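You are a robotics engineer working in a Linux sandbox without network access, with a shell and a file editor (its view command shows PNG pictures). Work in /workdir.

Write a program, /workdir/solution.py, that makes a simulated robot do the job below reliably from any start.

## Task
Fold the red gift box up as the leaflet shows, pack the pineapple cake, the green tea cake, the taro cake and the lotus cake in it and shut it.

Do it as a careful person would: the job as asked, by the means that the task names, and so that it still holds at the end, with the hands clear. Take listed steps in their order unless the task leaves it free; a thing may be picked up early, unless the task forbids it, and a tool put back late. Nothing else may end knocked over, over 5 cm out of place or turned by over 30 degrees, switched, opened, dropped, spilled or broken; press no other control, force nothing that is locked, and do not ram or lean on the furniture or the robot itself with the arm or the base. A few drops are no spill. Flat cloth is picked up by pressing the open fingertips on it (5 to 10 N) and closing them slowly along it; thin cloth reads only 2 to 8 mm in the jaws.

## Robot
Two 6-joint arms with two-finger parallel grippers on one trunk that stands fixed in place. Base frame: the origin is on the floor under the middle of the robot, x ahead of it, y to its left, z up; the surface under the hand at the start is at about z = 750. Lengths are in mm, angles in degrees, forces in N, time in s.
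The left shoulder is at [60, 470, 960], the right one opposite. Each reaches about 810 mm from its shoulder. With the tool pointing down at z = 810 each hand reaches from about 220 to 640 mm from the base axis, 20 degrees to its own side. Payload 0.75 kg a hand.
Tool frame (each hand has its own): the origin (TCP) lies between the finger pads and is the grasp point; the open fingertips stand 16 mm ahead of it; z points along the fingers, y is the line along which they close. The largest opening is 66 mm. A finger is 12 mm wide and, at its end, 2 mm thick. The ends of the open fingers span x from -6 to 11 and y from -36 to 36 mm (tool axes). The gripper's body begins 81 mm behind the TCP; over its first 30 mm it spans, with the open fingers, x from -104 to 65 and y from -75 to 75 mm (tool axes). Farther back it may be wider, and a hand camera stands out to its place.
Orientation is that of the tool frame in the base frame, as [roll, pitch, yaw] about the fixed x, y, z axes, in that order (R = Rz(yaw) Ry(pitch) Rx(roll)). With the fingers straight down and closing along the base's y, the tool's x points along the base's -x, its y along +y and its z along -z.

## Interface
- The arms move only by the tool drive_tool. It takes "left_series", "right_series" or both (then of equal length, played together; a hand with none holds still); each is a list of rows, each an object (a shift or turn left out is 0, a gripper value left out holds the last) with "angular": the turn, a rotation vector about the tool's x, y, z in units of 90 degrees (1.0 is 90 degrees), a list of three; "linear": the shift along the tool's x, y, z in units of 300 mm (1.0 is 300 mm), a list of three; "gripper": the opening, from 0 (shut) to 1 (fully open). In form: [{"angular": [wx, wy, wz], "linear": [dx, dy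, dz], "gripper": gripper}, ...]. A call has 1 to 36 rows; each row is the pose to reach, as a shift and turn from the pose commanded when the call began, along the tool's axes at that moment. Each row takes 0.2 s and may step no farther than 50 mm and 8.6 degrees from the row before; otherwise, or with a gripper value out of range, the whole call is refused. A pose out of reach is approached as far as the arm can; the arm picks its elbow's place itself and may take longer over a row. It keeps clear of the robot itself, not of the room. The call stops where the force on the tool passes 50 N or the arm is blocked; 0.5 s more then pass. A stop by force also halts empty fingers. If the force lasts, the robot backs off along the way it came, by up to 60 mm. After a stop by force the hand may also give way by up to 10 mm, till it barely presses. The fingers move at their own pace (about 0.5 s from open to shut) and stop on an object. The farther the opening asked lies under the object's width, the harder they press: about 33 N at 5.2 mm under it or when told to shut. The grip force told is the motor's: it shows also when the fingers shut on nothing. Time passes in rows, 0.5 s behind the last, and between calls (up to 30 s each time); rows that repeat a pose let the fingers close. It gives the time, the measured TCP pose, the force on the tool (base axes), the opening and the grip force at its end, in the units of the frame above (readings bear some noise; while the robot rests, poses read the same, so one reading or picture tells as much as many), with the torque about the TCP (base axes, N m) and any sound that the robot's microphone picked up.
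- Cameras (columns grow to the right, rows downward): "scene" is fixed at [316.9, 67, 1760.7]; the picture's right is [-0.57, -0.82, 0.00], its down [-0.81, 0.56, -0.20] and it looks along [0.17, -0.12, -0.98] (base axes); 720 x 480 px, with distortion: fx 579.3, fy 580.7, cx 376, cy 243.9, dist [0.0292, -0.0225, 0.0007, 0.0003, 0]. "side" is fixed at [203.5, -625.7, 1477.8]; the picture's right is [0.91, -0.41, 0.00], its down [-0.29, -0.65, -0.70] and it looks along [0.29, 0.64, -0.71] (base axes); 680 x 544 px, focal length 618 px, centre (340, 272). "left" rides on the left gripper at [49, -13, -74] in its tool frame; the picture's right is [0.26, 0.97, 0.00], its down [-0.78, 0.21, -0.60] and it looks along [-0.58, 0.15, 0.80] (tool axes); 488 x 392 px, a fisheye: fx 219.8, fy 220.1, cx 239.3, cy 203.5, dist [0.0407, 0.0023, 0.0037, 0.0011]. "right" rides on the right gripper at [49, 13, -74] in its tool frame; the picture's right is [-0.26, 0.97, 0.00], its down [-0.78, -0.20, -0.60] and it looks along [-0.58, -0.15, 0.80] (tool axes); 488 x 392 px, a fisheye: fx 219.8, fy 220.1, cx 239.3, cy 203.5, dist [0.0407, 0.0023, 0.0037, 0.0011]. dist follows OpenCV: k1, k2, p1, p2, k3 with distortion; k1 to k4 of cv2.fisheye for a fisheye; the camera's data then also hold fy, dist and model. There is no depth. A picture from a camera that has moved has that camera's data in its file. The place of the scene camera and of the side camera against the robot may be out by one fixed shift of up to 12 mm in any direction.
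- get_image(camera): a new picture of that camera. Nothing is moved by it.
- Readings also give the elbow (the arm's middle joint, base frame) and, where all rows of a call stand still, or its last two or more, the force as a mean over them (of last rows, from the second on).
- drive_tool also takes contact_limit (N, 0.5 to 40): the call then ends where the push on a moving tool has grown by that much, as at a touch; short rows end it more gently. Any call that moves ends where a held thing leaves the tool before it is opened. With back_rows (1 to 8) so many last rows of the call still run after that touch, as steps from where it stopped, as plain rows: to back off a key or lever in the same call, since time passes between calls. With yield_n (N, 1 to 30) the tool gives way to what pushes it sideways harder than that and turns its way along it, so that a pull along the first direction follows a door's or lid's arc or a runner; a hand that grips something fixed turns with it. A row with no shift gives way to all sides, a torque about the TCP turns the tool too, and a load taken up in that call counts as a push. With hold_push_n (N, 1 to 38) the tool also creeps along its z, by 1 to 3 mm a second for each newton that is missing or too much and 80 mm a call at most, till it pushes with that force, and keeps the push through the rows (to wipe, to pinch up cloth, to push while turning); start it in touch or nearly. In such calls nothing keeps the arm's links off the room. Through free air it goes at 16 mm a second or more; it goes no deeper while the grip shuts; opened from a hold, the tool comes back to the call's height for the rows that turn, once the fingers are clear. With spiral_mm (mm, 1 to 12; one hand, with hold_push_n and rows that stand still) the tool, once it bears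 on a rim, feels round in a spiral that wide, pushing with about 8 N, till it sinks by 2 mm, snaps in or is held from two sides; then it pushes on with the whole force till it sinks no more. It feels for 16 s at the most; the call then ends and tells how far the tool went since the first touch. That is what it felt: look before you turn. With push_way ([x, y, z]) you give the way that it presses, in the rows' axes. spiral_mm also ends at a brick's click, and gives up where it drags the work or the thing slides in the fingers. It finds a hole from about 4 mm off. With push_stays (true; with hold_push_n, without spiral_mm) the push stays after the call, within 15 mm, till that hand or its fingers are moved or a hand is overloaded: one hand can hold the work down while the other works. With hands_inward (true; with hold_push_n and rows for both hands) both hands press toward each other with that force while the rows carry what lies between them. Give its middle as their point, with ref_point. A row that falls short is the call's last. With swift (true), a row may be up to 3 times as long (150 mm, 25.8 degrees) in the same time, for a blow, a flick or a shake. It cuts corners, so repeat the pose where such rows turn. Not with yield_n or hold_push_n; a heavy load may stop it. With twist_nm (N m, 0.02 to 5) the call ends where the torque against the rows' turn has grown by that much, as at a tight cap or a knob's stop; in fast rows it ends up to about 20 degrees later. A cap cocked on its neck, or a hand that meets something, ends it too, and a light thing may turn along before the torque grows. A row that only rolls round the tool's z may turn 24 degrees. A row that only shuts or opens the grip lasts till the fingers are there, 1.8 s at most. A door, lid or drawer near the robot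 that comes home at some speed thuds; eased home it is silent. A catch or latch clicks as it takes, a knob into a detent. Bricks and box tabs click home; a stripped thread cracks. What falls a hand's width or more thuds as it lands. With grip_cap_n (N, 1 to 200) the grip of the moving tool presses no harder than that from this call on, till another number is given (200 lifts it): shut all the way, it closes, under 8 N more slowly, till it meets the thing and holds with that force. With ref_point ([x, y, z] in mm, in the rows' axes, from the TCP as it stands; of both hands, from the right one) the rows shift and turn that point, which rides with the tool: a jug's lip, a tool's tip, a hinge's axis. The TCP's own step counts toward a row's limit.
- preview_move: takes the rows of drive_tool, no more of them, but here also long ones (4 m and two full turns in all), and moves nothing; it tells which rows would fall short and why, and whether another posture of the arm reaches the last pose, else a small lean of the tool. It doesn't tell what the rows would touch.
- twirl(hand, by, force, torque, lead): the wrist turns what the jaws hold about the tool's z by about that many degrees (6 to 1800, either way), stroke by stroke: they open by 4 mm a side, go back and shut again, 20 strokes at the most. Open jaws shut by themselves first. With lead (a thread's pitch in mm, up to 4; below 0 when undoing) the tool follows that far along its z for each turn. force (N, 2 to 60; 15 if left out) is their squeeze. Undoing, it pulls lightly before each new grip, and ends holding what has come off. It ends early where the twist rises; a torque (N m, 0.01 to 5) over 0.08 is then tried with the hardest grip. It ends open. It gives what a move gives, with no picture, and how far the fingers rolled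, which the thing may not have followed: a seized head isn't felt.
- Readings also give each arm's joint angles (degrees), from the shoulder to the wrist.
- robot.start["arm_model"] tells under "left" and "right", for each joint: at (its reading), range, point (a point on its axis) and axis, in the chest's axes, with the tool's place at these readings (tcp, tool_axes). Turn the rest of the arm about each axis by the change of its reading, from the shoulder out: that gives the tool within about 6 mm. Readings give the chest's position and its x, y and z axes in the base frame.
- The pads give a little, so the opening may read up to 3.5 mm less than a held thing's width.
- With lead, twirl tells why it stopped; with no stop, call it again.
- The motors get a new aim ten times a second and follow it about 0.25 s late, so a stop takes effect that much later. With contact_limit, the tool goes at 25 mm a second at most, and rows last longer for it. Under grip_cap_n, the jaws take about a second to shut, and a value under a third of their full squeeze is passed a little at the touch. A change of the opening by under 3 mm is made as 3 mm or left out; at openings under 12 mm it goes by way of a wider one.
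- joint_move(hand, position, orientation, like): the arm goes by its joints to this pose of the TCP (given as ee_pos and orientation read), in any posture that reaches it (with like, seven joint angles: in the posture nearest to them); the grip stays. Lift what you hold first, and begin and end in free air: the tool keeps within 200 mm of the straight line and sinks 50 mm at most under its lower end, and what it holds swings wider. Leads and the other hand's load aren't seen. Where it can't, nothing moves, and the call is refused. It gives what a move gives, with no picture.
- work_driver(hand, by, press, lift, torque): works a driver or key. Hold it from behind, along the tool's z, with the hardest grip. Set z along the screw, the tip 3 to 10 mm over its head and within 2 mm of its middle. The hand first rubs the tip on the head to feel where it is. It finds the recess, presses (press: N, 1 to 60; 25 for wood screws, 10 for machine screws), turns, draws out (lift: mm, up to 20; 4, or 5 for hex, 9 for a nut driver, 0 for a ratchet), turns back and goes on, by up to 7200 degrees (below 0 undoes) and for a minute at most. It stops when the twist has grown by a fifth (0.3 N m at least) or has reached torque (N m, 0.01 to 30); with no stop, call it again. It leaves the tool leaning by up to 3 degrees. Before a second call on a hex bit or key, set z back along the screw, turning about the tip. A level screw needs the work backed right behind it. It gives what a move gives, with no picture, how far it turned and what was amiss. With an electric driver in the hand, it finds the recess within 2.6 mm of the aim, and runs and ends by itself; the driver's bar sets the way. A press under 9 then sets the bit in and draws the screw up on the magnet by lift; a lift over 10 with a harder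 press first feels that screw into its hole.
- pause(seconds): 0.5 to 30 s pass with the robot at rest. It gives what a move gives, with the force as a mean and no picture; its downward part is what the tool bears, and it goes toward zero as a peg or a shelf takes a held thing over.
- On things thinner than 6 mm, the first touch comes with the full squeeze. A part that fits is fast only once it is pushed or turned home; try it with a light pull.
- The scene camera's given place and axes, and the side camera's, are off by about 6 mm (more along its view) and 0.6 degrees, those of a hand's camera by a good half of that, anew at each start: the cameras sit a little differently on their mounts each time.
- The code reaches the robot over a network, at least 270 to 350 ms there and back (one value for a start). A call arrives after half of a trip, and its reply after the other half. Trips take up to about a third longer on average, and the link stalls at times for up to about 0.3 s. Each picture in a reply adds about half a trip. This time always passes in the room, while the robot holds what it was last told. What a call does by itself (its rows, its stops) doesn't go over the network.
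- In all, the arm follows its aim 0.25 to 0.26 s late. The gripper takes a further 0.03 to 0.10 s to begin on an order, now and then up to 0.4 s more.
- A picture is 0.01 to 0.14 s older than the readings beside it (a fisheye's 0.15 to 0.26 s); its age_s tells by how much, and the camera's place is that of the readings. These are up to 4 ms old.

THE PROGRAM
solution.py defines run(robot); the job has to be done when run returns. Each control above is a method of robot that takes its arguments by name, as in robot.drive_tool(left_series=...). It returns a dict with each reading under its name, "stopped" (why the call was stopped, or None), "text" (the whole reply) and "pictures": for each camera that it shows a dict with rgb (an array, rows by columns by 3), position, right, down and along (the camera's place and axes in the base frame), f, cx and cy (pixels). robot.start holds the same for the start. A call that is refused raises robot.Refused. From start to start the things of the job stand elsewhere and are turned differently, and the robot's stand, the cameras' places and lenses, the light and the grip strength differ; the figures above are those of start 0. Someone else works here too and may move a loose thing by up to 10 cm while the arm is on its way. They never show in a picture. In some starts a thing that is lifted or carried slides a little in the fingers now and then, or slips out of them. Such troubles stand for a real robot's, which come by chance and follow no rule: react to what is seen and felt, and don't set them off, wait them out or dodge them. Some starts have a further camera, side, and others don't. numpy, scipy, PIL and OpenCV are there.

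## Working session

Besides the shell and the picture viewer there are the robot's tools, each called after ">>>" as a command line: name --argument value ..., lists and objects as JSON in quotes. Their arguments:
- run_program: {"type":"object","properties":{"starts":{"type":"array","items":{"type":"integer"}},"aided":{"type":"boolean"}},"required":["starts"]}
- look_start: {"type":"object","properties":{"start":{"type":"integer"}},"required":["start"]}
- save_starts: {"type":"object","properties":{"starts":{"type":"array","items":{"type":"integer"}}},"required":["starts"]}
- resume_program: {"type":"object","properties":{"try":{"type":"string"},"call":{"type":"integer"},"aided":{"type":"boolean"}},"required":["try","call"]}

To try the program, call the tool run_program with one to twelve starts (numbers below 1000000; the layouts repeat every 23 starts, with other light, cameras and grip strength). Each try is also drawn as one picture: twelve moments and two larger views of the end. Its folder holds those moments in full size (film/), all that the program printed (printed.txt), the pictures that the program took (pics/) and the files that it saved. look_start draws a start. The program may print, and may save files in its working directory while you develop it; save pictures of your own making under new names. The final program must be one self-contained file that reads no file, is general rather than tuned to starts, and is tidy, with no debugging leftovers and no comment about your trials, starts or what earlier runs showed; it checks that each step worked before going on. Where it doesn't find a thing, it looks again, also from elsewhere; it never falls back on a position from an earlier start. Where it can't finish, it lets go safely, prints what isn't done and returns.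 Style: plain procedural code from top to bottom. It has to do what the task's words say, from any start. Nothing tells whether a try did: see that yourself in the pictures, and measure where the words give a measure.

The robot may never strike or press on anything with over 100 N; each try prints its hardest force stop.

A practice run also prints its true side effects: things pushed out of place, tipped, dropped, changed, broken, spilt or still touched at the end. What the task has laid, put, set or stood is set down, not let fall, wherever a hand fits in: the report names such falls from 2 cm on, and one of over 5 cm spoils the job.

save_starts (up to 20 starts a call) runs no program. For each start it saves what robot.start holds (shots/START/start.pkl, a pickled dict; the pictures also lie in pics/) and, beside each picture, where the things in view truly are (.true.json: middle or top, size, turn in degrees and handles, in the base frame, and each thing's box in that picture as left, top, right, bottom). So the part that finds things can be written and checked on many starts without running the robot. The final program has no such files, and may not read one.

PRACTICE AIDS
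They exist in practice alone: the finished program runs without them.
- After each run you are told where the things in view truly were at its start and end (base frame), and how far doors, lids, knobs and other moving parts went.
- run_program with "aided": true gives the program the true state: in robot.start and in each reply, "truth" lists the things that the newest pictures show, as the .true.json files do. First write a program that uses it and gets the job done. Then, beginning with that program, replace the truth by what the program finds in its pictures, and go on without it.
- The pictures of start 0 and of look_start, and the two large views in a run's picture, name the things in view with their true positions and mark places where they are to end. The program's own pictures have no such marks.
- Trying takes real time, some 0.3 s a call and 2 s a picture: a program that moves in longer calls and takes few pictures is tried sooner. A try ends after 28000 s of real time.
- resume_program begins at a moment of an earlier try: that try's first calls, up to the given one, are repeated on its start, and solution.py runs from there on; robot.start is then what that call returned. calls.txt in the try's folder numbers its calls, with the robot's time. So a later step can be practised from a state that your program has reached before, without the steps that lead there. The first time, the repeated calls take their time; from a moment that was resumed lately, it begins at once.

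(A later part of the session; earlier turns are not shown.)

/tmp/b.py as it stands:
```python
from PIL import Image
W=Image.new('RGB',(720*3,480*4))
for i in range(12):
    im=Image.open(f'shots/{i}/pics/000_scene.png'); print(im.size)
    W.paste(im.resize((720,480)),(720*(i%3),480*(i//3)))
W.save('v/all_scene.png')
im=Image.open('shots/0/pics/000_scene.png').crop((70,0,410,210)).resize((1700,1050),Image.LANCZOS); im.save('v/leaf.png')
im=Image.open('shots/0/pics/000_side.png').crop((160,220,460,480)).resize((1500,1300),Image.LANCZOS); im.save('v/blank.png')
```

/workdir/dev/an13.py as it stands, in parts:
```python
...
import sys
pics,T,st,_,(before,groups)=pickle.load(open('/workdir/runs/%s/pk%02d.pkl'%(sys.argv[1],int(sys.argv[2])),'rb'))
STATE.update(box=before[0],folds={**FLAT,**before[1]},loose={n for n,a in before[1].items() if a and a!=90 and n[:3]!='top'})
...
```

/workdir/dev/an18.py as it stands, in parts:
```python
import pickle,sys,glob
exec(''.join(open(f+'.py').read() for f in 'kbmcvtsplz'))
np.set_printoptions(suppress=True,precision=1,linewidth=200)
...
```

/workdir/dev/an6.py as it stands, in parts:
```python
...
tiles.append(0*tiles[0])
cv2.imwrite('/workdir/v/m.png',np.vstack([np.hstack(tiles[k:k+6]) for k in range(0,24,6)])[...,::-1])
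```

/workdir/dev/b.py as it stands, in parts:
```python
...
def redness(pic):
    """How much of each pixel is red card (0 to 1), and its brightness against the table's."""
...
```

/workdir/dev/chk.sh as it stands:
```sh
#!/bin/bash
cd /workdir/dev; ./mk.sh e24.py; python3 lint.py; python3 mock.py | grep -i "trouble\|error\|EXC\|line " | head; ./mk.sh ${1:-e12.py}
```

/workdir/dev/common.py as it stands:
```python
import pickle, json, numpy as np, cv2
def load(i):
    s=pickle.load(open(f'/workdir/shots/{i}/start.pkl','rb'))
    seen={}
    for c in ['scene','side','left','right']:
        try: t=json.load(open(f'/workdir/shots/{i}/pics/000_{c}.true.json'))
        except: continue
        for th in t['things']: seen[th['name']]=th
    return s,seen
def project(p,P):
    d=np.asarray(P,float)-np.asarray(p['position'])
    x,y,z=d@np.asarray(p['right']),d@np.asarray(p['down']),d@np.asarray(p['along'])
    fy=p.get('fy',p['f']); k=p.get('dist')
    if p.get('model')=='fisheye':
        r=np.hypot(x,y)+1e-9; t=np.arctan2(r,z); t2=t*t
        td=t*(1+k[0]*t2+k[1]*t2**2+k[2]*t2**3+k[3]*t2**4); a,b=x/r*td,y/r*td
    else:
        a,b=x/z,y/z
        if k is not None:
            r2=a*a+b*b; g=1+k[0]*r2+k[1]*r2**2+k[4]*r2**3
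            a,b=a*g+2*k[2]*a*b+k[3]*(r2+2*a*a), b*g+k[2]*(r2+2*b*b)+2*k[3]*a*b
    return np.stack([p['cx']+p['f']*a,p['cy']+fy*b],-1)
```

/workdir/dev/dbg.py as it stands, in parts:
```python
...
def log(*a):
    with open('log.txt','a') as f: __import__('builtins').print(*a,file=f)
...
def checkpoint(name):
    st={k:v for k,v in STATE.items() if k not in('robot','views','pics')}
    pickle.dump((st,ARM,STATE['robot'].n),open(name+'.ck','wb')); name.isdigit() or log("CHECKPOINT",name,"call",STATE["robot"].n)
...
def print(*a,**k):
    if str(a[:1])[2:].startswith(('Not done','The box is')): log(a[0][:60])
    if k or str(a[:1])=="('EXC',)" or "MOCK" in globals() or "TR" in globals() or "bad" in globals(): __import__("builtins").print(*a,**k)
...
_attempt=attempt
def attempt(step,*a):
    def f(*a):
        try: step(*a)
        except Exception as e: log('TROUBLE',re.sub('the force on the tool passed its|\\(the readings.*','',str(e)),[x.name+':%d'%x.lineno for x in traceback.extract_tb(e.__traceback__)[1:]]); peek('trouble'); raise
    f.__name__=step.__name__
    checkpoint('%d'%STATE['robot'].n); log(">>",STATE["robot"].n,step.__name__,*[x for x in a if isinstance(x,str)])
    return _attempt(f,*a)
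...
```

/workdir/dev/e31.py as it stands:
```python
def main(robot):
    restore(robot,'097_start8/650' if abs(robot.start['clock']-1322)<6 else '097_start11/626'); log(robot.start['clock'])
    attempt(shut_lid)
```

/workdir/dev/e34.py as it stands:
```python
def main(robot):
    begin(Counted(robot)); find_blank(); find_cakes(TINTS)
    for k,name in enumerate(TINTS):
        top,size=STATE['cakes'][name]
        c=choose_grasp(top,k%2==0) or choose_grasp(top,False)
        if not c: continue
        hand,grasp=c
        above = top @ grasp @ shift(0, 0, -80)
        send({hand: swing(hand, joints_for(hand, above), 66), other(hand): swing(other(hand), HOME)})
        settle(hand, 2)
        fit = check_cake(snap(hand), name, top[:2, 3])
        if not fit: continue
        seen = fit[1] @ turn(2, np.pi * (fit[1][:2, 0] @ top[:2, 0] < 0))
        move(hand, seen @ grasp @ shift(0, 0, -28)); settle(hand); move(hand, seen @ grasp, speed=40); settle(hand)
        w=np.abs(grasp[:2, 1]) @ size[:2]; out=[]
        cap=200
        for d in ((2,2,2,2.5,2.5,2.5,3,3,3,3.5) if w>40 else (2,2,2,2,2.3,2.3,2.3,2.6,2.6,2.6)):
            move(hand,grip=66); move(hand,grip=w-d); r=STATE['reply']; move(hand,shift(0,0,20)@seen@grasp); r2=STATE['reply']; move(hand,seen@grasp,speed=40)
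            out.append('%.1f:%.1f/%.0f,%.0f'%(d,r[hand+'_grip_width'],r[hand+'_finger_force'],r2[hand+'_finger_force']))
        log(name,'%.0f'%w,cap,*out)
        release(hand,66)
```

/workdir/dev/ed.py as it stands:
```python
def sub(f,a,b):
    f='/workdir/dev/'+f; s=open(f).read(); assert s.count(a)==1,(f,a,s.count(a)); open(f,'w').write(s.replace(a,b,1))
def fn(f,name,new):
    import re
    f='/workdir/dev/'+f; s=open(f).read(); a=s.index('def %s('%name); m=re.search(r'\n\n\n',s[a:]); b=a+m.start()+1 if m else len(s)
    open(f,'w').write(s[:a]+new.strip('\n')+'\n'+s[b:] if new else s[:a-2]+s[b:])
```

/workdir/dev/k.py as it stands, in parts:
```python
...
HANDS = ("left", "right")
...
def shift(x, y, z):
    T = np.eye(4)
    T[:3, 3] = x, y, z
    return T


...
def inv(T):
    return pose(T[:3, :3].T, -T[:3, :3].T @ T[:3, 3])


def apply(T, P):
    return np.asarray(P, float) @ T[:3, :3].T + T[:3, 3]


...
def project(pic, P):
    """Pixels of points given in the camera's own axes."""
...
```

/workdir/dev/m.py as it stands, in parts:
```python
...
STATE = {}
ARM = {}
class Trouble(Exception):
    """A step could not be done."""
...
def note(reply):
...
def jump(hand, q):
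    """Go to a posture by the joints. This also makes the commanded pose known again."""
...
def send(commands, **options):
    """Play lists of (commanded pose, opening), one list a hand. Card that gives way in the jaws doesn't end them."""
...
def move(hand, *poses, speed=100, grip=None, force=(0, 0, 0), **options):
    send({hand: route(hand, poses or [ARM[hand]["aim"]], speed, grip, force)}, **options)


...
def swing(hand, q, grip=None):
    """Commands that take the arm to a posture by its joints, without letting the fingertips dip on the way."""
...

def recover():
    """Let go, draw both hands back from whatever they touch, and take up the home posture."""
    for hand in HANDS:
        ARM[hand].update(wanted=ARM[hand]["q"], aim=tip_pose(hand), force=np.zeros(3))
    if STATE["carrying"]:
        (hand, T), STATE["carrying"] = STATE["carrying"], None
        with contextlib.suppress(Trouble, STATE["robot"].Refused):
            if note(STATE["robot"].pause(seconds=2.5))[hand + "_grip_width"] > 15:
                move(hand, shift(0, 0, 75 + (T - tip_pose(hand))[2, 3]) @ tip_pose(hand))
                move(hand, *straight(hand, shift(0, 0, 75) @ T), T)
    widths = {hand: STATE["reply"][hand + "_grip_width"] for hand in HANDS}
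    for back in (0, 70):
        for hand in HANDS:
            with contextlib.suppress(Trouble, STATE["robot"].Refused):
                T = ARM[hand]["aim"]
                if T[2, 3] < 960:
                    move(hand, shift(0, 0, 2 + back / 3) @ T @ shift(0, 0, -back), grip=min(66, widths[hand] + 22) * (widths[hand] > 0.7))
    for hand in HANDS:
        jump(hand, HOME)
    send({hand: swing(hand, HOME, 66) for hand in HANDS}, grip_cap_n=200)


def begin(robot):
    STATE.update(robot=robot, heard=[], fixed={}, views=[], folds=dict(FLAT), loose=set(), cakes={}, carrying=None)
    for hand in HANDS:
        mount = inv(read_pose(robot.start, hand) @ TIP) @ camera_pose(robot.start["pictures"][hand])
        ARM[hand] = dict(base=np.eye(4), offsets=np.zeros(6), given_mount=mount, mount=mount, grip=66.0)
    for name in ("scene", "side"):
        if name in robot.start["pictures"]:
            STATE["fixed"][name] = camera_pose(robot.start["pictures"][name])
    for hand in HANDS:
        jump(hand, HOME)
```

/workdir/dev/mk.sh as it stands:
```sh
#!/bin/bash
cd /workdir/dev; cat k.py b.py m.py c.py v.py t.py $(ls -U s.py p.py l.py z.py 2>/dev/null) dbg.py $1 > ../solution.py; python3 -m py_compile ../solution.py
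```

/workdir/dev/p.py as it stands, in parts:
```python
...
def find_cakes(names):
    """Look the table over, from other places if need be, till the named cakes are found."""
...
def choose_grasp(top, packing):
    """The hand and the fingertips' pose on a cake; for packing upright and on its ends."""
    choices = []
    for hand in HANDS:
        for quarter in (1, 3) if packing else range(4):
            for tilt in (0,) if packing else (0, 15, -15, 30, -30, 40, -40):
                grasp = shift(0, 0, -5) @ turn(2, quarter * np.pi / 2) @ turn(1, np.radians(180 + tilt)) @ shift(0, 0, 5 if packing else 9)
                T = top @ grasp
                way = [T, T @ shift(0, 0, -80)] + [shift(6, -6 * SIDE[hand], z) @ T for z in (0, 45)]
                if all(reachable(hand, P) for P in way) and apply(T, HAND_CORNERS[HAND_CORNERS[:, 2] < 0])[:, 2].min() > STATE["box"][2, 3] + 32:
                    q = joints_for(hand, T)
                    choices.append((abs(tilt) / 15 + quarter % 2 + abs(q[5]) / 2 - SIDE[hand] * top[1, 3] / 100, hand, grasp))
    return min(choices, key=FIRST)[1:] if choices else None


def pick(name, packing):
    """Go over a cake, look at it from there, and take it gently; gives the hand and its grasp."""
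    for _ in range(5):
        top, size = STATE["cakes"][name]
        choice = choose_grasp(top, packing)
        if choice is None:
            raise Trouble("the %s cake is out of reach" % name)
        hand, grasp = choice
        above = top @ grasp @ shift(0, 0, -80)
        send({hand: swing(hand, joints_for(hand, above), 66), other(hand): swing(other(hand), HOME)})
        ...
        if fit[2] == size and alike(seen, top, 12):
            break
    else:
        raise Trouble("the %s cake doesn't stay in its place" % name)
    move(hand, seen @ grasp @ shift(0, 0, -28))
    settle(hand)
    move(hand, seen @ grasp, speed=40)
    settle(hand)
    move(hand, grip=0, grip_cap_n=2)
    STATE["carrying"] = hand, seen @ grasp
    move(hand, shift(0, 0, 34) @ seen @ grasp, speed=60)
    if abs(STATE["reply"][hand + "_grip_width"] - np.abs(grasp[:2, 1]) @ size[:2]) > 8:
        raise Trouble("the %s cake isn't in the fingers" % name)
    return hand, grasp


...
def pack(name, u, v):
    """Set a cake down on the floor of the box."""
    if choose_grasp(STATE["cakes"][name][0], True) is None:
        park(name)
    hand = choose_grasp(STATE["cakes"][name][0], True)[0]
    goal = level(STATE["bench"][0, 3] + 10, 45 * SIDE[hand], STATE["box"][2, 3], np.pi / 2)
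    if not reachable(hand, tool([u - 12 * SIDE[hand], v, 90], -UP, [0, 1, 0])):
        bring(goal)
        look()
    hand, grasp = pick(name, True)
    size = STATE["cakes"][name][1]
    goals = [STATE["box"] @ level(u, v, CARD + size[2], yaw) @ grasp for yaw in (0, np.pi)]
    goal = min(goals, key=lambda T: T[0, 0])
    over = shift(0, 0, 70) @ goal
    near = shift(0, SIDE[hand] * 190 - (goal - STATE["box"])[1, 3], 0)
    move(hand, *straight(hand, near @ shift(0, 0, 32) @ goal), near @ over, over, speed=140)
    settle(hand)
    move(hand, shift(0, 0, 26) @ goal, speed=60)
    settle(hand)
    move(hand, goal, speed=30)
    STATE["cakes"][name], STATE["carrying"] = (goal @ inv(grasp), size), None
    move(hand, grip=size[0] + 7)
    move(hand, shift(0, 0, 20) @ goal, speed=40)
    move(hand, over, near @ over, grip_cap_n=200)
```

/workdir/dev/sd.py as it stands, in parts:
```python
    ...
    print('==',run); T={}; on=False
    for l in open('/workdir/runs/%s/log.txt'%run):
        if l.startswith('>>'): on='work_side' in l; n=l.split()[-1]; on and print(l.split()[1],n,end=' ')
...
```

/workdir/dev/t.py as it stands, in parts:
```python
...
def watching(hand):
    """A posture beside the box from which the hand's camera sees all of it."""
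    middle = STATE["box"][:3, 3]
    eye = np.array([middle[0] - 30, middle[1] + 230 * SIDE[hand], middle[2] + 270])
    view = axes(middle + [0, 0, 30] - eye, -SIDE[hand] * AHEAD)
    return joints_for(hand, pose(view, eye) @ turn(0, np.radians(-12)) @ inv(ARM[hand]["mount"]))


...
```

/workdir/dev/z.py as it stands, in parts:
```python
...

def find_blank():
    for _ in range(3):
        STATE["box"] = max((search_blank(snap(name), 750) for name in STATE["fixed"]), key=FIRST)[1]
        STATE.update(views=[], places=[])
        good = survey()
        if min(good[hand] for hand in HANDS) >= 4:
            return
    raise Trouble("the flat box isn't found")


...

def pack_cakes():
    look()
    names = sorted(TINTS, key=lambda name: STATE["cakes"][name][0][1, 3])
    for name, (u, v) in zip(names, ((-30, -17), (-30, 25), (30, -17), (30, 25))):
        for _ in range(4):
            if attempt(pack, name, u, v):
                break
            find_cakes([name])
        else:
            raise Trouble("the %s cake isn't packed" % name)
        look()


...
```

```bash
cd /workdir/dev && python3 - <<'E'
from ed import *
sub('p.py','''    move(hand, grip=0, grip_cap_n=2)
''','''    width = round(np.abs(grasp[:2, 1]) @ size[:2])
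    for spare in (8, 4, 0):
        move(hand, grip=width - (3 if width > 40 else 2) + spare)
''')
sub('p.py','''    if abs(STATE["reply"][hand + "_grip_width"] - np.abs(grasp[:2, 1]) @ size[:2]) > 8:''','''    if not holding(hand):''')
sub('p.py','abs(tilt) / 15 + quarter % 2 +','abs(tilt) / 15 - quarter % 2 +')
sub('p.py','move(hand, over, near @ over, grip_cap_n=200)','move(hand, over, near @ over)')
sub('p.py','and take it gently; gives','and take it with a slight squeeze; gives')
sub('m.py','''            if note(STATE["robot"].pause(seconds=2.5))[hand + "_grip_width"] > 15:''','''            note(STATE["robot"].pause(seconds=1))
            if holding(hand):''')
sub('m.py','''def recover():''','''def holding(hand):
    return STATE["reply"][hand + "_finger_force"] > 0.6


def recover():''')
s=open('e34.py').read()
s=s.replace("((2,2,2,2.5,2.5,2.5,3,3,3,3.5) if w>40 else (2,2,2,2,2.3,2.3,2.3,2.6,2.6,2.6))","((3,3,3,3,3,4,4,5) if w>40 else (2,)*12+(3,3))").replace("move(hand,grip=w-d)","move(hand,grip=w-d+8); move(hand,grip=w-d+4); move(hand,grip=w-d)")
open('e34.py','w').write(s)
E
./mk.sh e34.py && echo built
```

```text
built
```

>>> run_program --starts '[5]' --aided true

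```text
start 5: the program ran to its end; ended at 479 s after 302 calls; force stops 0; side effects: cake tea broken; cake lotus broken; lotus cake was let fall 2 cm into its place; picture: runs/115_start5/film.png
truly, at the start (base frame, mm): red gift box middle [327.0, 13.0, 754.0], turned -96.0 degrees; pineapple cake middle [473.0, 276.0, 763.0], turned 3.0 degrees; red gift box inside top [331.0, 13.0, 755.0], turned -96.0 degrees; green tea cake middle [386.0, 324.0, 763.0], turned -165.0 degrees; taro cake middle [287.0, -253.0, 763.0], turned 47.0 degrees; lotus cake middle [537.0, -143.0, 763.0], turned 50.0 degrees; red gift box right outer wall middle [316.0, -101.0, 754.0], turned to -0.0 degrees (shut 90.0, open 0.0); red gift box right wall top middle [313.0, -131.0, 754.0], turned to 0.0 degrees (shut 90.0, open 0.0); red gift box right back ear middle [395.0, -102.0, 754.0], turned to 0.0 degrees (shut 90.0, open 0.0); red gift box right inner wall middle [310.0, -160.0, 754.0], turned to 0.0 degrees (shut 90.0, open 0.0); red gift box right front ear middle [237.0, -87.0, 754.0], turned to -0.0 degrees (shut 90.0, open 0.0); red gift box back wall middle [407.0, 5.0, 754.0], turned to -0.0 degrees (shut 90.0, open 0.0); red gift box right lid wing middle [477.0, -98.0, 754.0], turned to 0.0 degrees (shut 90.0, open 0.0); red gift box front wall middle [247.0, 21.0, 754.0], turned to 0.0 degrees (shut 90.0, open 0.0); red gift box lid middle [486.0, -2.0, 754.0], turned to -0.0 degrees (shut 90.0, open 0.0); red gift box left wall top middle [341.0, 157.0, 754.0], turned to 0.0 degrees (shut 90.0, open 0.0)
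truly, at the end (base frame, mm): red gift box middle [327.0, 13.0, 754.0], turned -96.0 degrees; pineapple cake middle [472.0, 275.0, 763.0], turned 2.0 degrees; red gift box inside top [331.0, 13.0, 755.0], turned -96.0 degrees; green tea cake middle [383.0, 321.0, 762.0], turned -166.0 degrees; taro cake middle [286.0, -255.0, 763.0], turned 47.0 degrees; lotus cake middle [538.0, -142.0, 763.0], turned 51.0 degrees; red gift box right lid wing middle [477.0, -98.0, 754.0], turned to 0.0 degrees (shut 90.0, open 0.0); red gift box tuck flap middle [560.0, -9.0, 754.0], turned to -0.0 degrees (shut 90.0, open 0.0); red gift box right back ear middle [395.0, -102.0, 754.0], turned to 0.0 degrees (shut 90.0, open 0.0); red gift box lid middle [486.0, -2.0, 754.0], turned to -0.0 degrees (shut 90.0, open 0.0); red gift box back wall middle [407.0, 5.0, 754.0], turned to -0.0 degrees (shut 90.0, open 0.0); red gift box right wall top middle [313.0, -131.0, 754.0], turned to 0.0 degrees (shut 90.0, open 0.0); red gift box right outer wall middle [316.0, -101.0, 754.0], turned to -0.0 degrees (shut 90.0, open 0.0); red gift box right inner wall middle [310.0, -160.0, 754.0], turned to 0.0 degrees (shut 90.0, open 0.0); red gift box left lid wing middle [496.0, 93.0, 754.0], turned to 0.0 degrees (shut 90.0, open 0.0); leaflet middle [789.0, -43.0, 885.0], turned -87.0 degrees
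truly, parts that move: red gift box right outer wall turns from 90 (shut) to 0 (open) degrees: -0 at the start, -0 to -0 on the way, -0 at the end; red gift box right wall top turns from 90 (shut) to 0 (open) degrees: 0 at the start, 0 to 0 on the way, 0 at the end; red gift box right back ear turns from 90 (shut) to 0 (open) degrees: 0 at the start, 0 to 0 on the way, 0 at the end; red gift box right inner wall turns from 90 (shut) to 0 (open) degrees: 0 at the start, 0 to 0 on the way, 0 at the end; red gift box right front ear turns from 90 (shut) to 0 (open) degrees: -0 at the start, -0 to -0 on the way, -0 at the end; red gift box back wall turns from 90 (shut) to 0 (open) degrees: -0 at the start, -0 to -0 on the way, -0 at the end; red gift box right lid wing turns from 90 (shut) to 0 (open) degrees: 0 at the start, 0 to 0 on the way, 0 at the end; red gift box front wall turns from 90 (shut) to 0 (open) degrees: 0 at the start, 0 to 0 on the way, 0 at the end
```

```bash
cd /workdir/runs && for f in 115_*/log.txt; do echo $f; grep -v "near\|survey\|found\|>>" $f | cut -c1-260; done
```

```text
115_start5/log.txt
   ! 96 stopped in row 2 (left hand): the held thing left the tool; the commanded pose is now the measured one
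pineapple 54 200 3.0:51.8/2,2 3.0:51.7/3,3 3.0:51.6/3,3 3.0:51.6/3,4 3.0:51.6/3,3 4.0:50.2/5,4 4.0:50.7/2,2 5.0:49.8/4,4
   ! 158 heard: crack
   ! 158 stopped in row 2 (left hand): the held thing left the tool; the commanded pose is now the measured one
green tea 54 200 3.0:52.1/4,4 3.0:52.2/4,4 3.0:52.2/4,4 3.0:52.2/3,4 3.0:52.2/3,4 4.0:50.2/0,0 4.0:50.0/0,0 5.0:48.6/0,0
   ! 221 stopped in row 2 (right hand): the held thing left the tool; the commanded pose is now the measured one
taro 54 200 3.0:51.8/2,3 3.0:51.7/3,3 3.0:51.6/3,3 3.0:51.6/3,3 3.0:51.6/4,3 4.0:50.1/4,4 4.0:50.7/2,2 5.0:49.3/4,5
   ! 283 stopped in row 2 (right hand): the held thing left the tool; the commanded pose is now the measured one
   ! 285 stopped in row 4 (right hand): the held thing left the tool; the commanded pose is now the measured one
   ! 298 heard: crack
   ! 298 stopped in row 4 (right hand): the held thing left the tool; the commanded pose is now the measured one
lotus 54 200 3.0:51.8/3,3 3.0:51.8/3,3 3.0:51.7/3,3 3.0:51.8/4,3 3.0:51.6/2,3 4.0:50.2/5,5 4.0:51.0/4,3 5.0:49.7/6,0
CHECKPOINT end call 302
```

```bash
cd /workdir/dev && python3 - <<'E'
from ed import *
sub('p.py','''    width = round(np.abs(grasp[:2, 1]) @ size[:2])
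    for spare in (8, 4, 0):
        move(hand, grip=width - (3 if width > 40 else 2) + spare)
''','''    close_gently(hand, round(np.abs(grasp[:2, 1]) @ size[:2]))
''')
sub('p.py','''def pick(name, packing):''','''def close_gently(hand, width):
    """Shut the fingers in short steps, no farther than it takes to hold a soft thing of that width."""
    for squeeze in (2, 3, 4):
        for spare in (8, 4, 0):
            move(hand, grip=width - squeeze + spare)
        if STATE["reply"][hand + "_finger_force"] > 1:
            return


def pick(name, packing):''')
sub('p.py','and take it with a slight squeeze; gives','and lift it; gives')
sub('m.py','"_finger_force"] > 0.6','"_finger_force"] > 0.4')
E
./chk.sh; cat t.py
```

```text
undefined set() unused set()


# ---------------------------------------------------------------- placing the hands

UP, AHEAD = np.array([0, 0, 1.0]), np.array([1.0, 0, 0])


def axes(z, x):
    z = unit(z)
    y = unit(np.cross(z, x))
    return np.c_[np.cross(y, z), y, z]


def tool(p, z, x):
    return STATE["box"] @ pose(axes(z, x), p)


HAND_CORNERS = np.array([(x, s * y, z) for s in (1, -1) for x, y, z in
                         ((-30, 75, -97), (22, 75, -97), (-107, 22, -108), (-107, 22, -152), (63, 26, -85), (0, 36, 0))])


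def reachable(hand, T):
    """Whether the arm gets there, with the hand clear of the robot's own platform."""
    corners = apply(T, HAND_CORNERS)
    if np.any((corners[:, 0] < 224) & (corners[:, 2] < 860)):
        return False
    try:
        return joints_for(hand, T)[4] > np.radians(15)
    except Trouble:
        return False


def leaning(hand, p, least=20):
    """A fingertip pose at p with the hand leaning to its own side, as upright as the reach allows."""
    for tilt in range(least, 46, 5):
        for ahead in (0, 0.2, 0.4):
            T = pose(axes([ahead, -SIDE[hand] * np.tan(np.radians(tilt)), -1], -AHEAD), p)
            if reachable(hand, shift(8, -8 * SIDE[hand], -5) @ T) and reachable(hand, shift(0, 0, 40) @ T):
                return T
    return None


def watching(hand):
    """A posture beside the box from which the hand's camera sees all of it."""
    middle = STATE["box"][:3, 3]
    eye = np.array([middle[0] - 30, middle[1] + 230 * SIDE[hand], middle[2] + 270])
    view = axes(middle + [0, 0, 30] - eye, -SIDE[hand] * AHEAD)
    return joints_for(hand, pose(view, eye) @ turn(0, np.radians(-12)) @ inv(ARM[hand]["mount"]))


def look(*groups):
    """Step back, take a picture with every camera, and bring the model of the box up to date."""
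    rows = {hand: swing(hand, watching(hand), 66) for hand in HANDS}
    send({hand: rows[hand] + rows[hand][-1:] for hand in HANDS})
    for hand in HANDS:
        if ARM[hand]["guessed"]:
            jump(hand, watching(hand))
    STATE["pics"] = [snap(name) for name in HANDS + tuple(STATE["fixed"])]
    return update_box(STATE["pics"], groups)


def find_table(pics):
    """Map how far each place lies inside the table's edge."""
    z = STATE["box"][2, 3]
    pale = sum(from_above(pic, np.float32(redness(pic)[1].min(2) > 0.6), z, 5.0) for pic in pics)
    plan = cv2.morphologyEx(np.uint8(pale > 1.5), cv2.MORPH_OPEN, np.ones((7, 7)))
    hull = cv2.fillConvexPoly(np.zeros_like(plan), cv2.convexHull(cv2.findNonZero(plan)), 1)
    STATE["table"] = 5.0 * cv2.distanceTransform(hull, cv2.DIST_L2, 5)


def on_table(p, margin):
    return STATE["table"][np.clip(p[0] / 5, 0, 179).astype(int), np.clip(p[1] / 5 + 150, 0, 299).astype(int)] >= margin


MIDDLE = shift(0, 42, 0)


def drag_blank(goal):
    """Drag the flat blank toward a pose, with the fingertips of both hands pressed on it."""
    spots = [(u, v) for v, wide in ((-80, 110), (-30, 180), (30, 180), (80, 110), (130, 70), (175, 100), (235, 50))
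             for u in np.linspace(-wide, wide, 1 + wide // 20)]
    start = STATE["box"] @ MIDDLE
    way = untwist(inv(start) @ goal @ MIDDLE)
    for share in (1, 0.7, 0.5, 0.35, 0.2):
        path = [start @ twist(way * share * t) @ inv(MIDDLE) for t in np.linspace(0, 1, 7)]
        tracks = [np.array([apply(T, [u, v, CARD + 1]) for T in path]) for u, v in spots]
        tracks = [P for P in tracks if all(295 < p[0] < max(goal[0, 3] + 160, start[0, 3] + 60) and on_table(p, 20) for p in P)]
        usable = [[P for P in tracks if all(leaning(hand, p) is not None for p in P)] for hand in HANDS]
        pairs = [(np.min(P[:, 1] - Q[:, 1]), P, Q) for P in usable[0] for Q in usable[1]]
        apart, *pair = max(pairs, key=lambda pair: pair[0], default=[0])
        if apart > 170:
            break
    else:
        raise Trouble("the flat box can't be reached with both hands")
    poses = {hand: [leaning(hand, p) for p in P] for hand, P in zip(HANDS, pair)}
    send({hand: swing(hand, joints_for(hand, shift(0, 0, 40) @ poses[hand][0]), 0) for hand in HANDS})
    send({hand: route(hand, poses[hand][:1], 50) + route(hand, poses[hand][:1], force=-8 * UP) for hand in HANDS})
    send({hand: [(command_for(hand, blend(A, B, t), 2 * unit(B[:3, 3] - A[:3, 3]) - 8 * UP), 0)
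                 for A, B in zip(poses[hand], poses[hand][1:]) for t in (0.33, 0.67, 1)] for hand in HANDS}, contact_limit=30)
    send({hand: route(hand, [poses[hand][-1]]) + route(hand, [shift(0, 0, 40) @ poses[hand][-1]]) for hand in HANDS})
    STATE["box"] = path[-1]


def make_pushes():
    """Strokes of a fingertip against the blank's edge: its track, and the shift and turn of the blank's middle.

    Places are complex numbers in the blank's own axes; each stroke has nine steps."""
    half = [(0 - 96j, 1j), (45 - 107j, 1j), (95 - 104j, 1j), (152 - 51j, 1j), (183 - 49j, 1j), (152 + 51j, -1j), (183 + 49j, -1j),
            (0 + 258j, -1j), (38 + 258j, -1j), (135 - 72j, -1), (135 + 72j, -1), (200 - 33j, -1), (200, -1), (200 + 33j, -1),
            (120 + 171j, -1), (72 + 223j, -1)]
    pushes = []
    for point, inward in half + [(-np.conj(point), -np.conj(inward)) for point, inward in half]:
        for slant, length in itertools.product((-0.3, 0.01, 0.3), (20, 35, 55, 80, 110, 150)):
            lever, way = point - 42j - 4 * inward, inward * np.exp(1j * slant)
            spin = (np.conj(lever) * way).imag / 115 ** 2
            turns = np.exp(1j * spin * np.linspace(0, length, 9) / abs(way + 1j * spin * lever))
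            shifts = way * (turns - 1) / (1j * spin)
            pushes.append([shifts + turns * lever - 9 * inward * (np.arange(9) == 0), shifts, turns])
    return np.transpose(pushes, (1, 0, 2))


PUSHES = make_pushes()
CORNERS = np.array([complex(u, v - 42) for outline in OUTLINES.values() for u, v in outline if np.hypot(u, v - 42) > 165])


def rate_pushes(place, facing, goal, farthest):
    """For each stroke from a pose of the blank: how far from the goal it ends, its hand, its track and its end."""
    track, middle, turns = place + facing * PUSHES[0], place + facing * PUSHES[1], facing * PUSHES[2]
    miss = np.hypot(np.abs(middle[:, -1] - complex(*goal[:2, 3])), 200 * np.angle(turns[:, -1] / complex(*goal[:2, 0])))
    free = on_table((track.real, track.imag), 15) & (track.real > 292) & (track.real < farthest + 150)
    free &= on_table((middle.real, middle.imag), 45) & (middle.real < farthest + 20)
    for top, _ in STATE["cakes"].values():
        cake = (complex(*top[:2, 3]) - middle[:, 2::2]) / turns[:, 2::2]
        free[:, 2::2] &= np.abs(cake[..., None] - CORNERS).min(2) > 45
        free &= np.abs(track - complex(*top[:2, 3])) > 60
    ease = []
    for hand in HANDS:
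        ray = track - complex(60, 470 * SIDE[hand])
        outward = np.diff(np.abs(ray)) / np.abs(np.diff(ray))
        ease.append(np.minimum(0.6 - outward.max(1), (680 - np.abs(ray).max(1)) / 200))
    miss[~free.all(1) | (np.max(ease, 0) < 0)] = np.inf
    return miss, np.argmax(ease, 0), track, middle[:, -1], turns[:, -1]


def push_blank(goal):
    """Push the flat blank by its edge toward a pose, with the first of the few strokes that lead nearest."""
    start, goal = STATE["box"] @ MIDDLE, goal @ MIDDLE
    farthest = max(start[0, 3], goal[0, 3] + 25)
    miss, hands, tracks, places, facings = rate_pushes(complex(*start[:2, 3]), complex(*start[:2, 0]), goal, farthest)
    plans = beam = [(miss[i], i, places[i], facings[i]) for i in np.argsort(miss)[:max(1, np.isfinite(miss).sum())]]
    for toll in (14, 24, 32):
        longer = []
        for _, first, *end in beam:
            further, _, _, *ends = rate_pushes(*end, goal, farthest)
            longer += [(further[i] + toll, first, ends[0][i], ends[1][i]) for i in np.argsort(further)[:6]]
        beam = sorted(longer, key=FIRST)[:100]
        plans = plans + beam
    best = min(plans, key=lambda plan: plan[0] + 0.1 * miss[plan[1]])[1]
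    hand = HANDS[hands[best]]
    poses = [leaning(hand, [p.real, p.imag, start[2, 3] - 1]) for p in tracks[best]]
    if np.isinf(miss[best]) or any(T is None for T in poses):
        raise Trouble("the flat box is out of reach")
    send({hand: swing(hand, joints_for(hand, shift(0, 0, 40) @ poses[0]), 0), other(hand): swing(other(hand), HOME)})
    move(hand, poses[0], speed=40, force=-1.5 * UP)
    move(hand, *poses, speed=25, force=-1.5 * UP, contact_limit=20)
    move(hand, shift(0, 0, 40) @ poses[-1])
    STATE["box"] = level(places[best].real, places[best].imag, start[2, 3], np.angle(facings[best])) @ inv(MIDDLE)
```

```bash
cd /workdir/dev && cat v.py; grep -n -A16 "^def redness" c.py; grep -n -A12 "^def from_above" c.py
```

```text
def votes(pic):
    """+1 where the picture shows red card, -1 where it shows the table, 0 elsewhere; at half size."""
    if "votes" not in pic:
        red, even = redness(pic)
        pic["votes"] = np.where(red > 0.22, 1, np.where(even[..., 1] > 0.5, -1, 0)).astype(np.float32)[::2, ::2]
    return pic["votes"]


OUTLINES = {name: np.vstack([np.linspace(a, b, 1 + int(np.linalg.norm(np.subtract(b, a)) / 30), endpoint=False)
                             for a, b in zip(panel[4], panel[4][1:] + panel[4][:1])]) for name, panel in PANELS.items()}


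def overlap(pics, box, folds):
    """How well the model covers the red in the pictures, and no table."""
    frames = panel_frames(folds)
    points = np.vstack([apply(box @ frames[name], np.c_[P, np.full(len(P), CARD / 2)]) for name, P in OUTLINES.items()])
    cuts = np.cumsum([len(P) for P in OUTLINES.values()])[:-1]
    score = 0.0
    for pic in pics:
        mask = np.zeros(votes(pic).shape, np.uint8)
        for part in np.split(np.round(project(pic, apply(inv(pic["pose"]), points)) * 4).astype(np.int32), cuts):
            cv2.fillPoly(mask, [part], 1, shift=3)
        score += votes(pic)[mask > 0].sum() / max((votes(pic) > 0).sum(), 1000)
    return score / len(pics)


def fit_edges(pics, box, folds, names):
    """Refine the box's place and the named folds on the card's outline."""
    folds = dict(folds)
    spread = np.r_[10, 10, 0.1, [8.0] * len(names)]
    for reach in (8, 5, 3):
        marks = []
        for pic in pics:
            panel, P, pixels, normals, _ = silhouette(pic, inv(pic["pose"]) @ box, folds)
            gap = find_edges(pic, pixels, normals, reach) if len(P) else np.zeros(0)
            seen = np.isfinite(gap)
            index = [list(PANELS).index(name) for name in panel[seen]]
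            marks.append((pic, index, np.c_[P[seen], np.ones(seen.sum())], normals[seen], (pixels + normals * gap[:, None])[seen]))

        def misses(x):
            x = x * spread
            frames = np.array(list(panel_frames({**folds, **{n: folds[n] + d for n, d in zip(names, x[3:])}}).values()))
            return np.concatenate([np.sum((project(pic, np.einsum("nij,nj->ni", (inv(pic["pose"]) @ box @ level(x[0], x[1], 0, x[2]) @ frames)[index], P))
                                           - goal) * normals, 1) for pic, index, P, normals, goal in marks])

        x = np.zeros(len(spread))
        first = misses(x)
        J = np.array([misses(step) - first for step in 1e-3 * np.eye(len(x))]).T / 1e-3
        for _ in range(6):
            weight = 1 / (1 + (4 * (first + J @ x) / reach) ** 2)
            firmness = 0.25 * J.T @ (J * weight[:, None]) + np.eye(len(x))
            x = -np.linalg.solve(firmness, 0.25 * J.T @ (weight * first))
        x = x * spread
        box = box @ level(x[0], x[1], 0, x[2])
        folds.update({n: folds[n] + d for n, d in zip(names, x[3:])})
    return box, folds


RANGES = {"front": (0, 108), "back": (0, 108), "lid": (-84, 96), "tuck": (-48, 108), "outer": (0, 96), "top": (0, 96),
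          "inner": (0, 96), "fear": (-60, 108), "bear": (-60, 108), "wing": (-24, 108)}


def climb(pics, box, folds, step):
    """Shift and turn the model by steps for as long as it fits the better for it."""
    for _ in range(12):
        tries = [box] + [box @ level(x, y, 0, w / 150) for x, y, w in step * np.vstack([np.eye(3), -np.eye(3)])]
        best = np.argmax([overlap(pics, T, folds) for T in tries])
        if best == 0:
            break
        box = tries[best]
    return box


def fit_box(pics, box, groups):
    """Bring the model into line with the pictures; each group names folds that are searched for together."""
    folds = dict(STATE["folds"])
    for step in (12, 6, 3):
        for names in map(str.split, groups):
            ranges = [np.arange(*RANGES[name.strip("+-")], 6.0 * len(names)) if step > 3 else folds[name] + np.arange(-6, 7, 3)
                      for name in names]
            old = [folds[name] for name in names]
            best = max(itertools.product(*ranges),
                       key=lambda new: overlap(pics, box, {**folds, **dict(zip(names, new))}) - 2e-5 * np.abs(np.subtract(new, old)).sum())
            folds.update(zip(names, best))
        box = climb(pics, box, folds, step)
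    box, folds = fit_edges(pics, box, folds, sorted(STATE["loose"]))
    return overlap(pics, box, folds), box, folds


def update_box(pics, groups):
    """Fit the box where it should be; if it fits poorly there, search for it all round."""
    STATE["loose"].update(*map(str.split, groups))
    fit = fit_box(pics, STATE["box"], groups)
    if fit[0] < 0.78:
        folds = STATE["folds"]
        starts = [climb(pics, climb(pics, STATE["box"] @ turn(2, yaw), folds, 48), folds, 24) for yaw in np.radians(range(0, 360, 30))]
        starts.sort(key=lambda T: -overlap(pics, T, folds))
        elsewhere = max((fit_box(pics, T, groups) for T in starts[:3]), key=FIRST)
        if elsewhere[0] > fit[0] + 0.02:
            fit = elsewhere
    STATE["box"], STATE["folds"] = fit[1:]
    return fit[0]
16:def from_above(pic, image, z, cell):
17-    """The image laid out on the level plane z: rows along x from 0, columns along y from -750."""
18-    X, Y = np.meshgrid(np.arange(0, 900, cell), np.arange(-750, 750, cell), indexing="ij")
19-    at = project(pic, apply(inv(pic["pose"]), np.stack([X, Y, np.full(X.shape, z)], -1))).astype(np.float32)
20-    return cv2.remap(image, at[..., 0], at[..., 1], cv2.INTER_LINEAR)
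21-
22-
23-def search_blank(pic, z):
24-    """Rough pose of the flat blank in a picture, and the share of it that is seen red."""
25-    red, even = redness(pic)
26-    card = np.where(red > 0.22, 1.0, np.where(even[..., 1] > 0.6, -1.0, 0.0)).astype(np.float32)
27-    plan = from_above(pic, card, z + CARD, 4.0)
28-    best = (-np.inf, None)
```

```bash
cd /workdir/dev && grep -n -A14 "^def redness" b.py k.py m.py c.py | cut -d- -f2- | head -20; cat > x1.py <<'E'
import sys,glob,re,pickle
exec(''.join(open(f+'.py').read() for f in 'kbmcvtsplz'))
np.set_printoptions(precision=2,suppress=True,linewidth=200)
SL=((-30, -17), (-30, 25), (30, -17), (30, 25))
ims=[]
for run in ['110_start6','110_start21','109_start4','109_start14']:
    L=open('/workdir/runs/%s/log.txt'%run).read()
    part=L[L.index('pack_cakes'):L.index('shut_lid')]
    ks=[int(x) for x in re.findall(r'#(\d+) look',part)]
    for k in ks:
        pics,T,st,_,_=pickle.load(open('/workdir/runs/%s/pk%02d.pkl'%(run,k),'rb')); STATE.update(st)
        out=[]
        for u,v in SL:
            sh=[]
            for p in pics:
                X,Y=np.mgrid[-20:21:4,-10:11:4]
                at=project(p,apply(inv(p['pose'])@STATE['box']@shift(u,v,23),np.stack([X,Y,0*X],-1))).astype(np.float32)
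                sh.append(np.mean(cv2.remap(redness(p)[0],at[...,0],at[...,1],1)<0.22))
            out.append(' '.join('%d'%min(9,10*x) for x in sh))
        print(run,k,' | '.join(out))
    ims.append(cv2.resize(cv2.imread('/workdir/runs/%s/pk%02d.png'%(run,k))[:,:1456],None,fx=.6,fy=.6))
cv2.imwrite('/workdir/v/m.png',np.vstack(ims[:3]))
E
python3 x1.py
```

```text
b.py:96:def redness(pic):
97-    """How much of each pixel is red card (0 to 1), and its brightness against the table's."""
98-    if "red" not in pic:
99-        rgb = cv2.GaussianBlur(pic["rgb"].astype(np.float32), (0, 0), 0.7)
100-        low = rgb.min(2)
101-        pale = rgb[(low > 0.55 * rgb.max(2)) & (low > 0.7 * np.percentile(low, 98))]
102-        rgb /= np.median(pale, 0) if len(pale) > 50 else 160.0
103-        rest = np.maximum(rgb[..., 1], 0.5 * (rgb[..., 1] + rgb[..., 2]))
104-        pic["even"] = rgb
105-        pic["red"] = (rgb[..., 0] - rest) / (rgb[..., 0] + rest + 0.15)
106-    return pic["red"], pic["even"]
107-
108-
109-def find_edges(pic, pixels, normals, reach):
110-    """For each outline point, how far outward the card really ends; NaN where that isn't seen."""
110_start6 15 0 0 0 9 | 0 0 0 9 | 0 0 0 9 | 0 0 0 7
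110_start6 16 9 9 9 9 | 0 0 0 9 | 0 0 0 9 | 0 0 0 6
110_start6 17 9 9 9 9 | 9 9 9 9 | 1 0 0 9 | 1 0 0 7
110_start6 18 9 9 9 9 | 9 9 9 9 | 9 9 9 9 | 1 0 0 5
110_start6 19 9 9 9 9 | 9 9 9 9 | 9 9 9 9 | 9 9 9 9
110_start21 15 0 0 0 9 | 0 0 0 9 | 0 0 0 9 | 0 0 0 9
110_start21 16 9 9 9 9 | 0 0 0 9 | 0 0 0 9 | 0 0 0 9
110_start21 18 9 9 9 9 | 9 9 9 9 | 0 0 0 9 | 0 0 0 9
110_start21 19 9 9 9 9 | 9 9 9 9 | 9 9 9 9 | 1 0 0 9
110_start21 20 9 9 9 9 | 9 9 9 9 | 9 9 9 9 | 9 9 9 9
109_start4 15 0 0 0 9 | 0 0 0 8 | 0 0 0 9 | 0 0 0 9
109_start4 16 9 9 9 9 | 0 0 0 7 | 0 0 0 9 | 0 0 0 9
109_start4 17 9 9 9 9 | 9 9 9 9 | 0 0 0 9 | 0 0 0 9
109_start4 18 9 9 9 9 | 9 9 9 9 | 9 9 9 9 | 1 0 0 9
109_start4 19 9 9 9 9 | 9 9 9 9 | 9 9 9 9 | 9 9 9 9
109_start14 15 0 0 0 0 | 0 0 0 0 | 0 0 0 0 | 0 0 0 0
109_start14 16 9 9 9 9 | 0 0 0 0 | 1 0 0 0 | 0 0 0 0
109_start14 17 9 9 9 9 | 9 9 9 8 | 1 0 0 0 | 0 0 0 0
109_start14 19 9 9 9 9 | 9 9 9 8 | 9 9 9 9 | 0 0 0 0
109_start14 20 9 9 9 9 | 9 9 9 8 | 9 9 9 9 | 9 9 9 8
```

View /workdir/v/m.png

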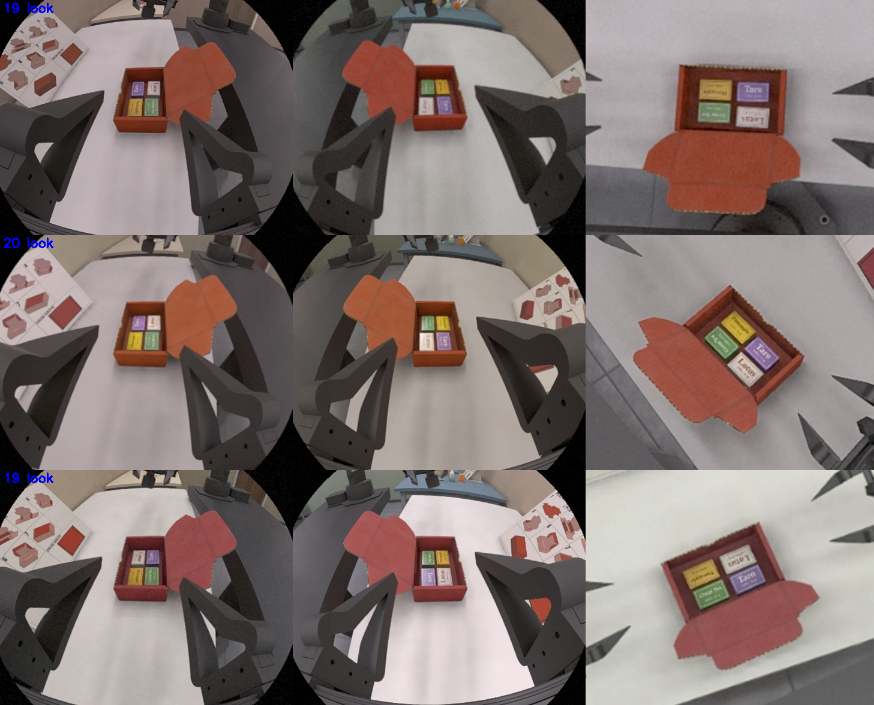

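```bash
cd /workdir/runs; grep -H "TROUBLE" {08,09,10,11}*/log.txt | grep "pack:\|park:" | sed 's/the commanded pose.*one//' | cut -c1-200
```

```text
084_start12/log.txt:TROUBLE the pineapple cake isn't in the fingers ['park:1306', 'pick:1294']
085_start1/log.txt:TROUBLE the lotus cake doesn't stay in its place ['park:1334', 'pick:1313']
085_start12/log.txt:TROUBLE the pineapple cake isn't in the fingers ['park:1334', 'pick:1322']
086_start1/log.txt:TROUBLE the pineapple cake isn't in the fingers ['park:1334', 'pick:1322']
086_start1/log.txt:TROUBLE the lotus cake doesn't stay in its place ['park:1334', 'pick:1313']
086_start1/log.txt:TROUBLE the lotus cake doesn't stay in its place ['park:1334', 'pick:1313']
086_start1/log.txt:TROUBLE the lotus cake doesn't stay in its place ['park:1334', 'pick:1313']
087_start16/log.txt:TROUBLE the green tea cake isn't in the fingers ['park:1335', 'pick:1323']
094_start13/log.txt:TROUBLE the taro cake isn't in the fingers ['park:1358', 'pick:1346']
094_start15/log.txt:TROUBLE stopped in row 5 (right hand): the held thing left the tool;  ['pack:1385', 'pick:1344', 'move:380', 'send:1806', 'send:357']
094_start15/log.txt:TROUBLE stopped in row 7 (right hand): the held thing left the tool;  ['pack:1391', 'move:380', 'send:1806', 'send:357']
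094_start15/log.txt:TROUBLE the green tea cake isn't in the fingers ['pack:1385', 'pick:1346']
097_start11/log.txt:TROUBLE the lotus cake isn't in the fingers ['pack:1396', 'pick:1357']
097_start5/log.txt:TROUBLE stopped in row 5 (right hand): the held thing left the tool;  ['pack:1396', 'pick:1355', 'move:380', 'send:1816', 'send:357']
097_start5/log.txt:TROUBLE the lotus cake isn't in the fingers ['pack:1396', 'pick:1357']
097_start5/log.txt:TROUBLE the lotus cake isn't in the fingers ['pack:1396', 'pick:1357']
097_start5/log.txt:TROUBLE the lotus cake isn't in the fingers ['pack:1396', 'pick:1357']
103_start8/log.txt:TROUBLE stopped in row 5 (left hand): the held thing left the tool;  ['pack:1396', 'pick:1355', 'move:380', 'send:1816', 'send:357']
109_start14/log.txt:TROUBLE stopped in row 5 (left hand): the held thing left the tool;  ['pack:1396', 'pick:1355', 'move:380', 'send:1816', 'send:357']
109_start17/log.txt:TROUBLE the taro cake isn't in the fingers ['park:1369', 'pick:1357']
110_start21/log.txt:TROUBLE the lotus cake isn't in the fingers ['pack:1396', 'pick:1357']
110_start5/log.txt:TROUBLE the lotus cake isn't in the fingers ['pack:1396', 'pick:1357']
110_start5/log.txt:TROUBLE the lotus cake isn't in the fingers ['pack:1396', 'pick:1357']
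110_start5/log.txt:TROUBLE the lotus cake isn't in the fingers ['pack:1396', 'pick:1357']
110_start5/log.txt:TROUBLE the lotus cake isn't in the fingers ['pack:1396', 'pick:1357']
```

```bash
cd /workdir/dev && python3 - <<'E'
from ed import *
s=open('p.py').read()
s+='''

def packed(u, v):
    """Whether both hands' cameras show a cake at that place in the box."""
    look()
    X, Y = np.mgrid[-20:21:4, -10:11:4]
    points = apply(STATE["box"], np.stack([X + u, Y + v, 0 * X + 23], -1))
    for pic in STATE["pics"][:2]:
        at = project(pic, apply(inv(pic["pose"]), points)).astype(np.float32)
        if np.mean(cv2.remap(redness(pic)[0], at[..., 0], at[..., 1], cv2.INTER_LINEAR) < 0.22) < 0.4:
            return False
    return True
'''
open('p.py','w').write(s)
sub('z.py','''            if attempt(pack, name, u, v):
                break
            find_cakes([name])
        else:
            raise Trouble("the %s cake isn't packed" % name)
        look()
''','''            attempt(pack, name, u, v)
            if packed(u, v):
                break
            find_cakes([name])
        else:
            raise Trouble("the %s cake isn't packed" % name)
''')
sub('t.py','''def look(*groups):
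    """Step back, take a picture with every camera, and bring the model of the box up to date."""
    rows = {hand: swing(hand, watching(hand), 66) for hand in HANDS}
    send({hand: rows[hand] + rows[hand][-1:] for hand in HANDS})
    for hand in HANDS:
        if ARM[hand]["guessed"]:
            jump(hand, watching(hand))
''','''def stand_aside():
    rows = {hand: swing(hand, watching(hand), 66) for hand in HANDS}
    send({hand: rows[hand] + rows[hand][-1:] for hand in HANDS})
    for hand in HANDS:
        if ARM[hand]["guessed"]:
            jump(hand, watching(hand))


def look(*groups):
    """Stand aside, take a picture with every camera, and bring the model of the box up to date."""
    if not attempt(stand_aside):
        stand_aside()
''')
z=open('z.py').read()
i=z.index('def attempt'); j=z.index('def find_blank')
a=z[i:j]; open('z.py','w').write(z[:i]+z[j:])
sub('m.py','def begin(robot):',a+'def begin(robot):')
sub('dbg.py','''    checkpoint('%d'%STATE['robot'].n); log(">>"''','''    if step is not stand_aside: checkpoint('%d'%STATE['robot'].n); log(">>"''')
E
./chk.sh
```

```text
undefined set() unused set()
```

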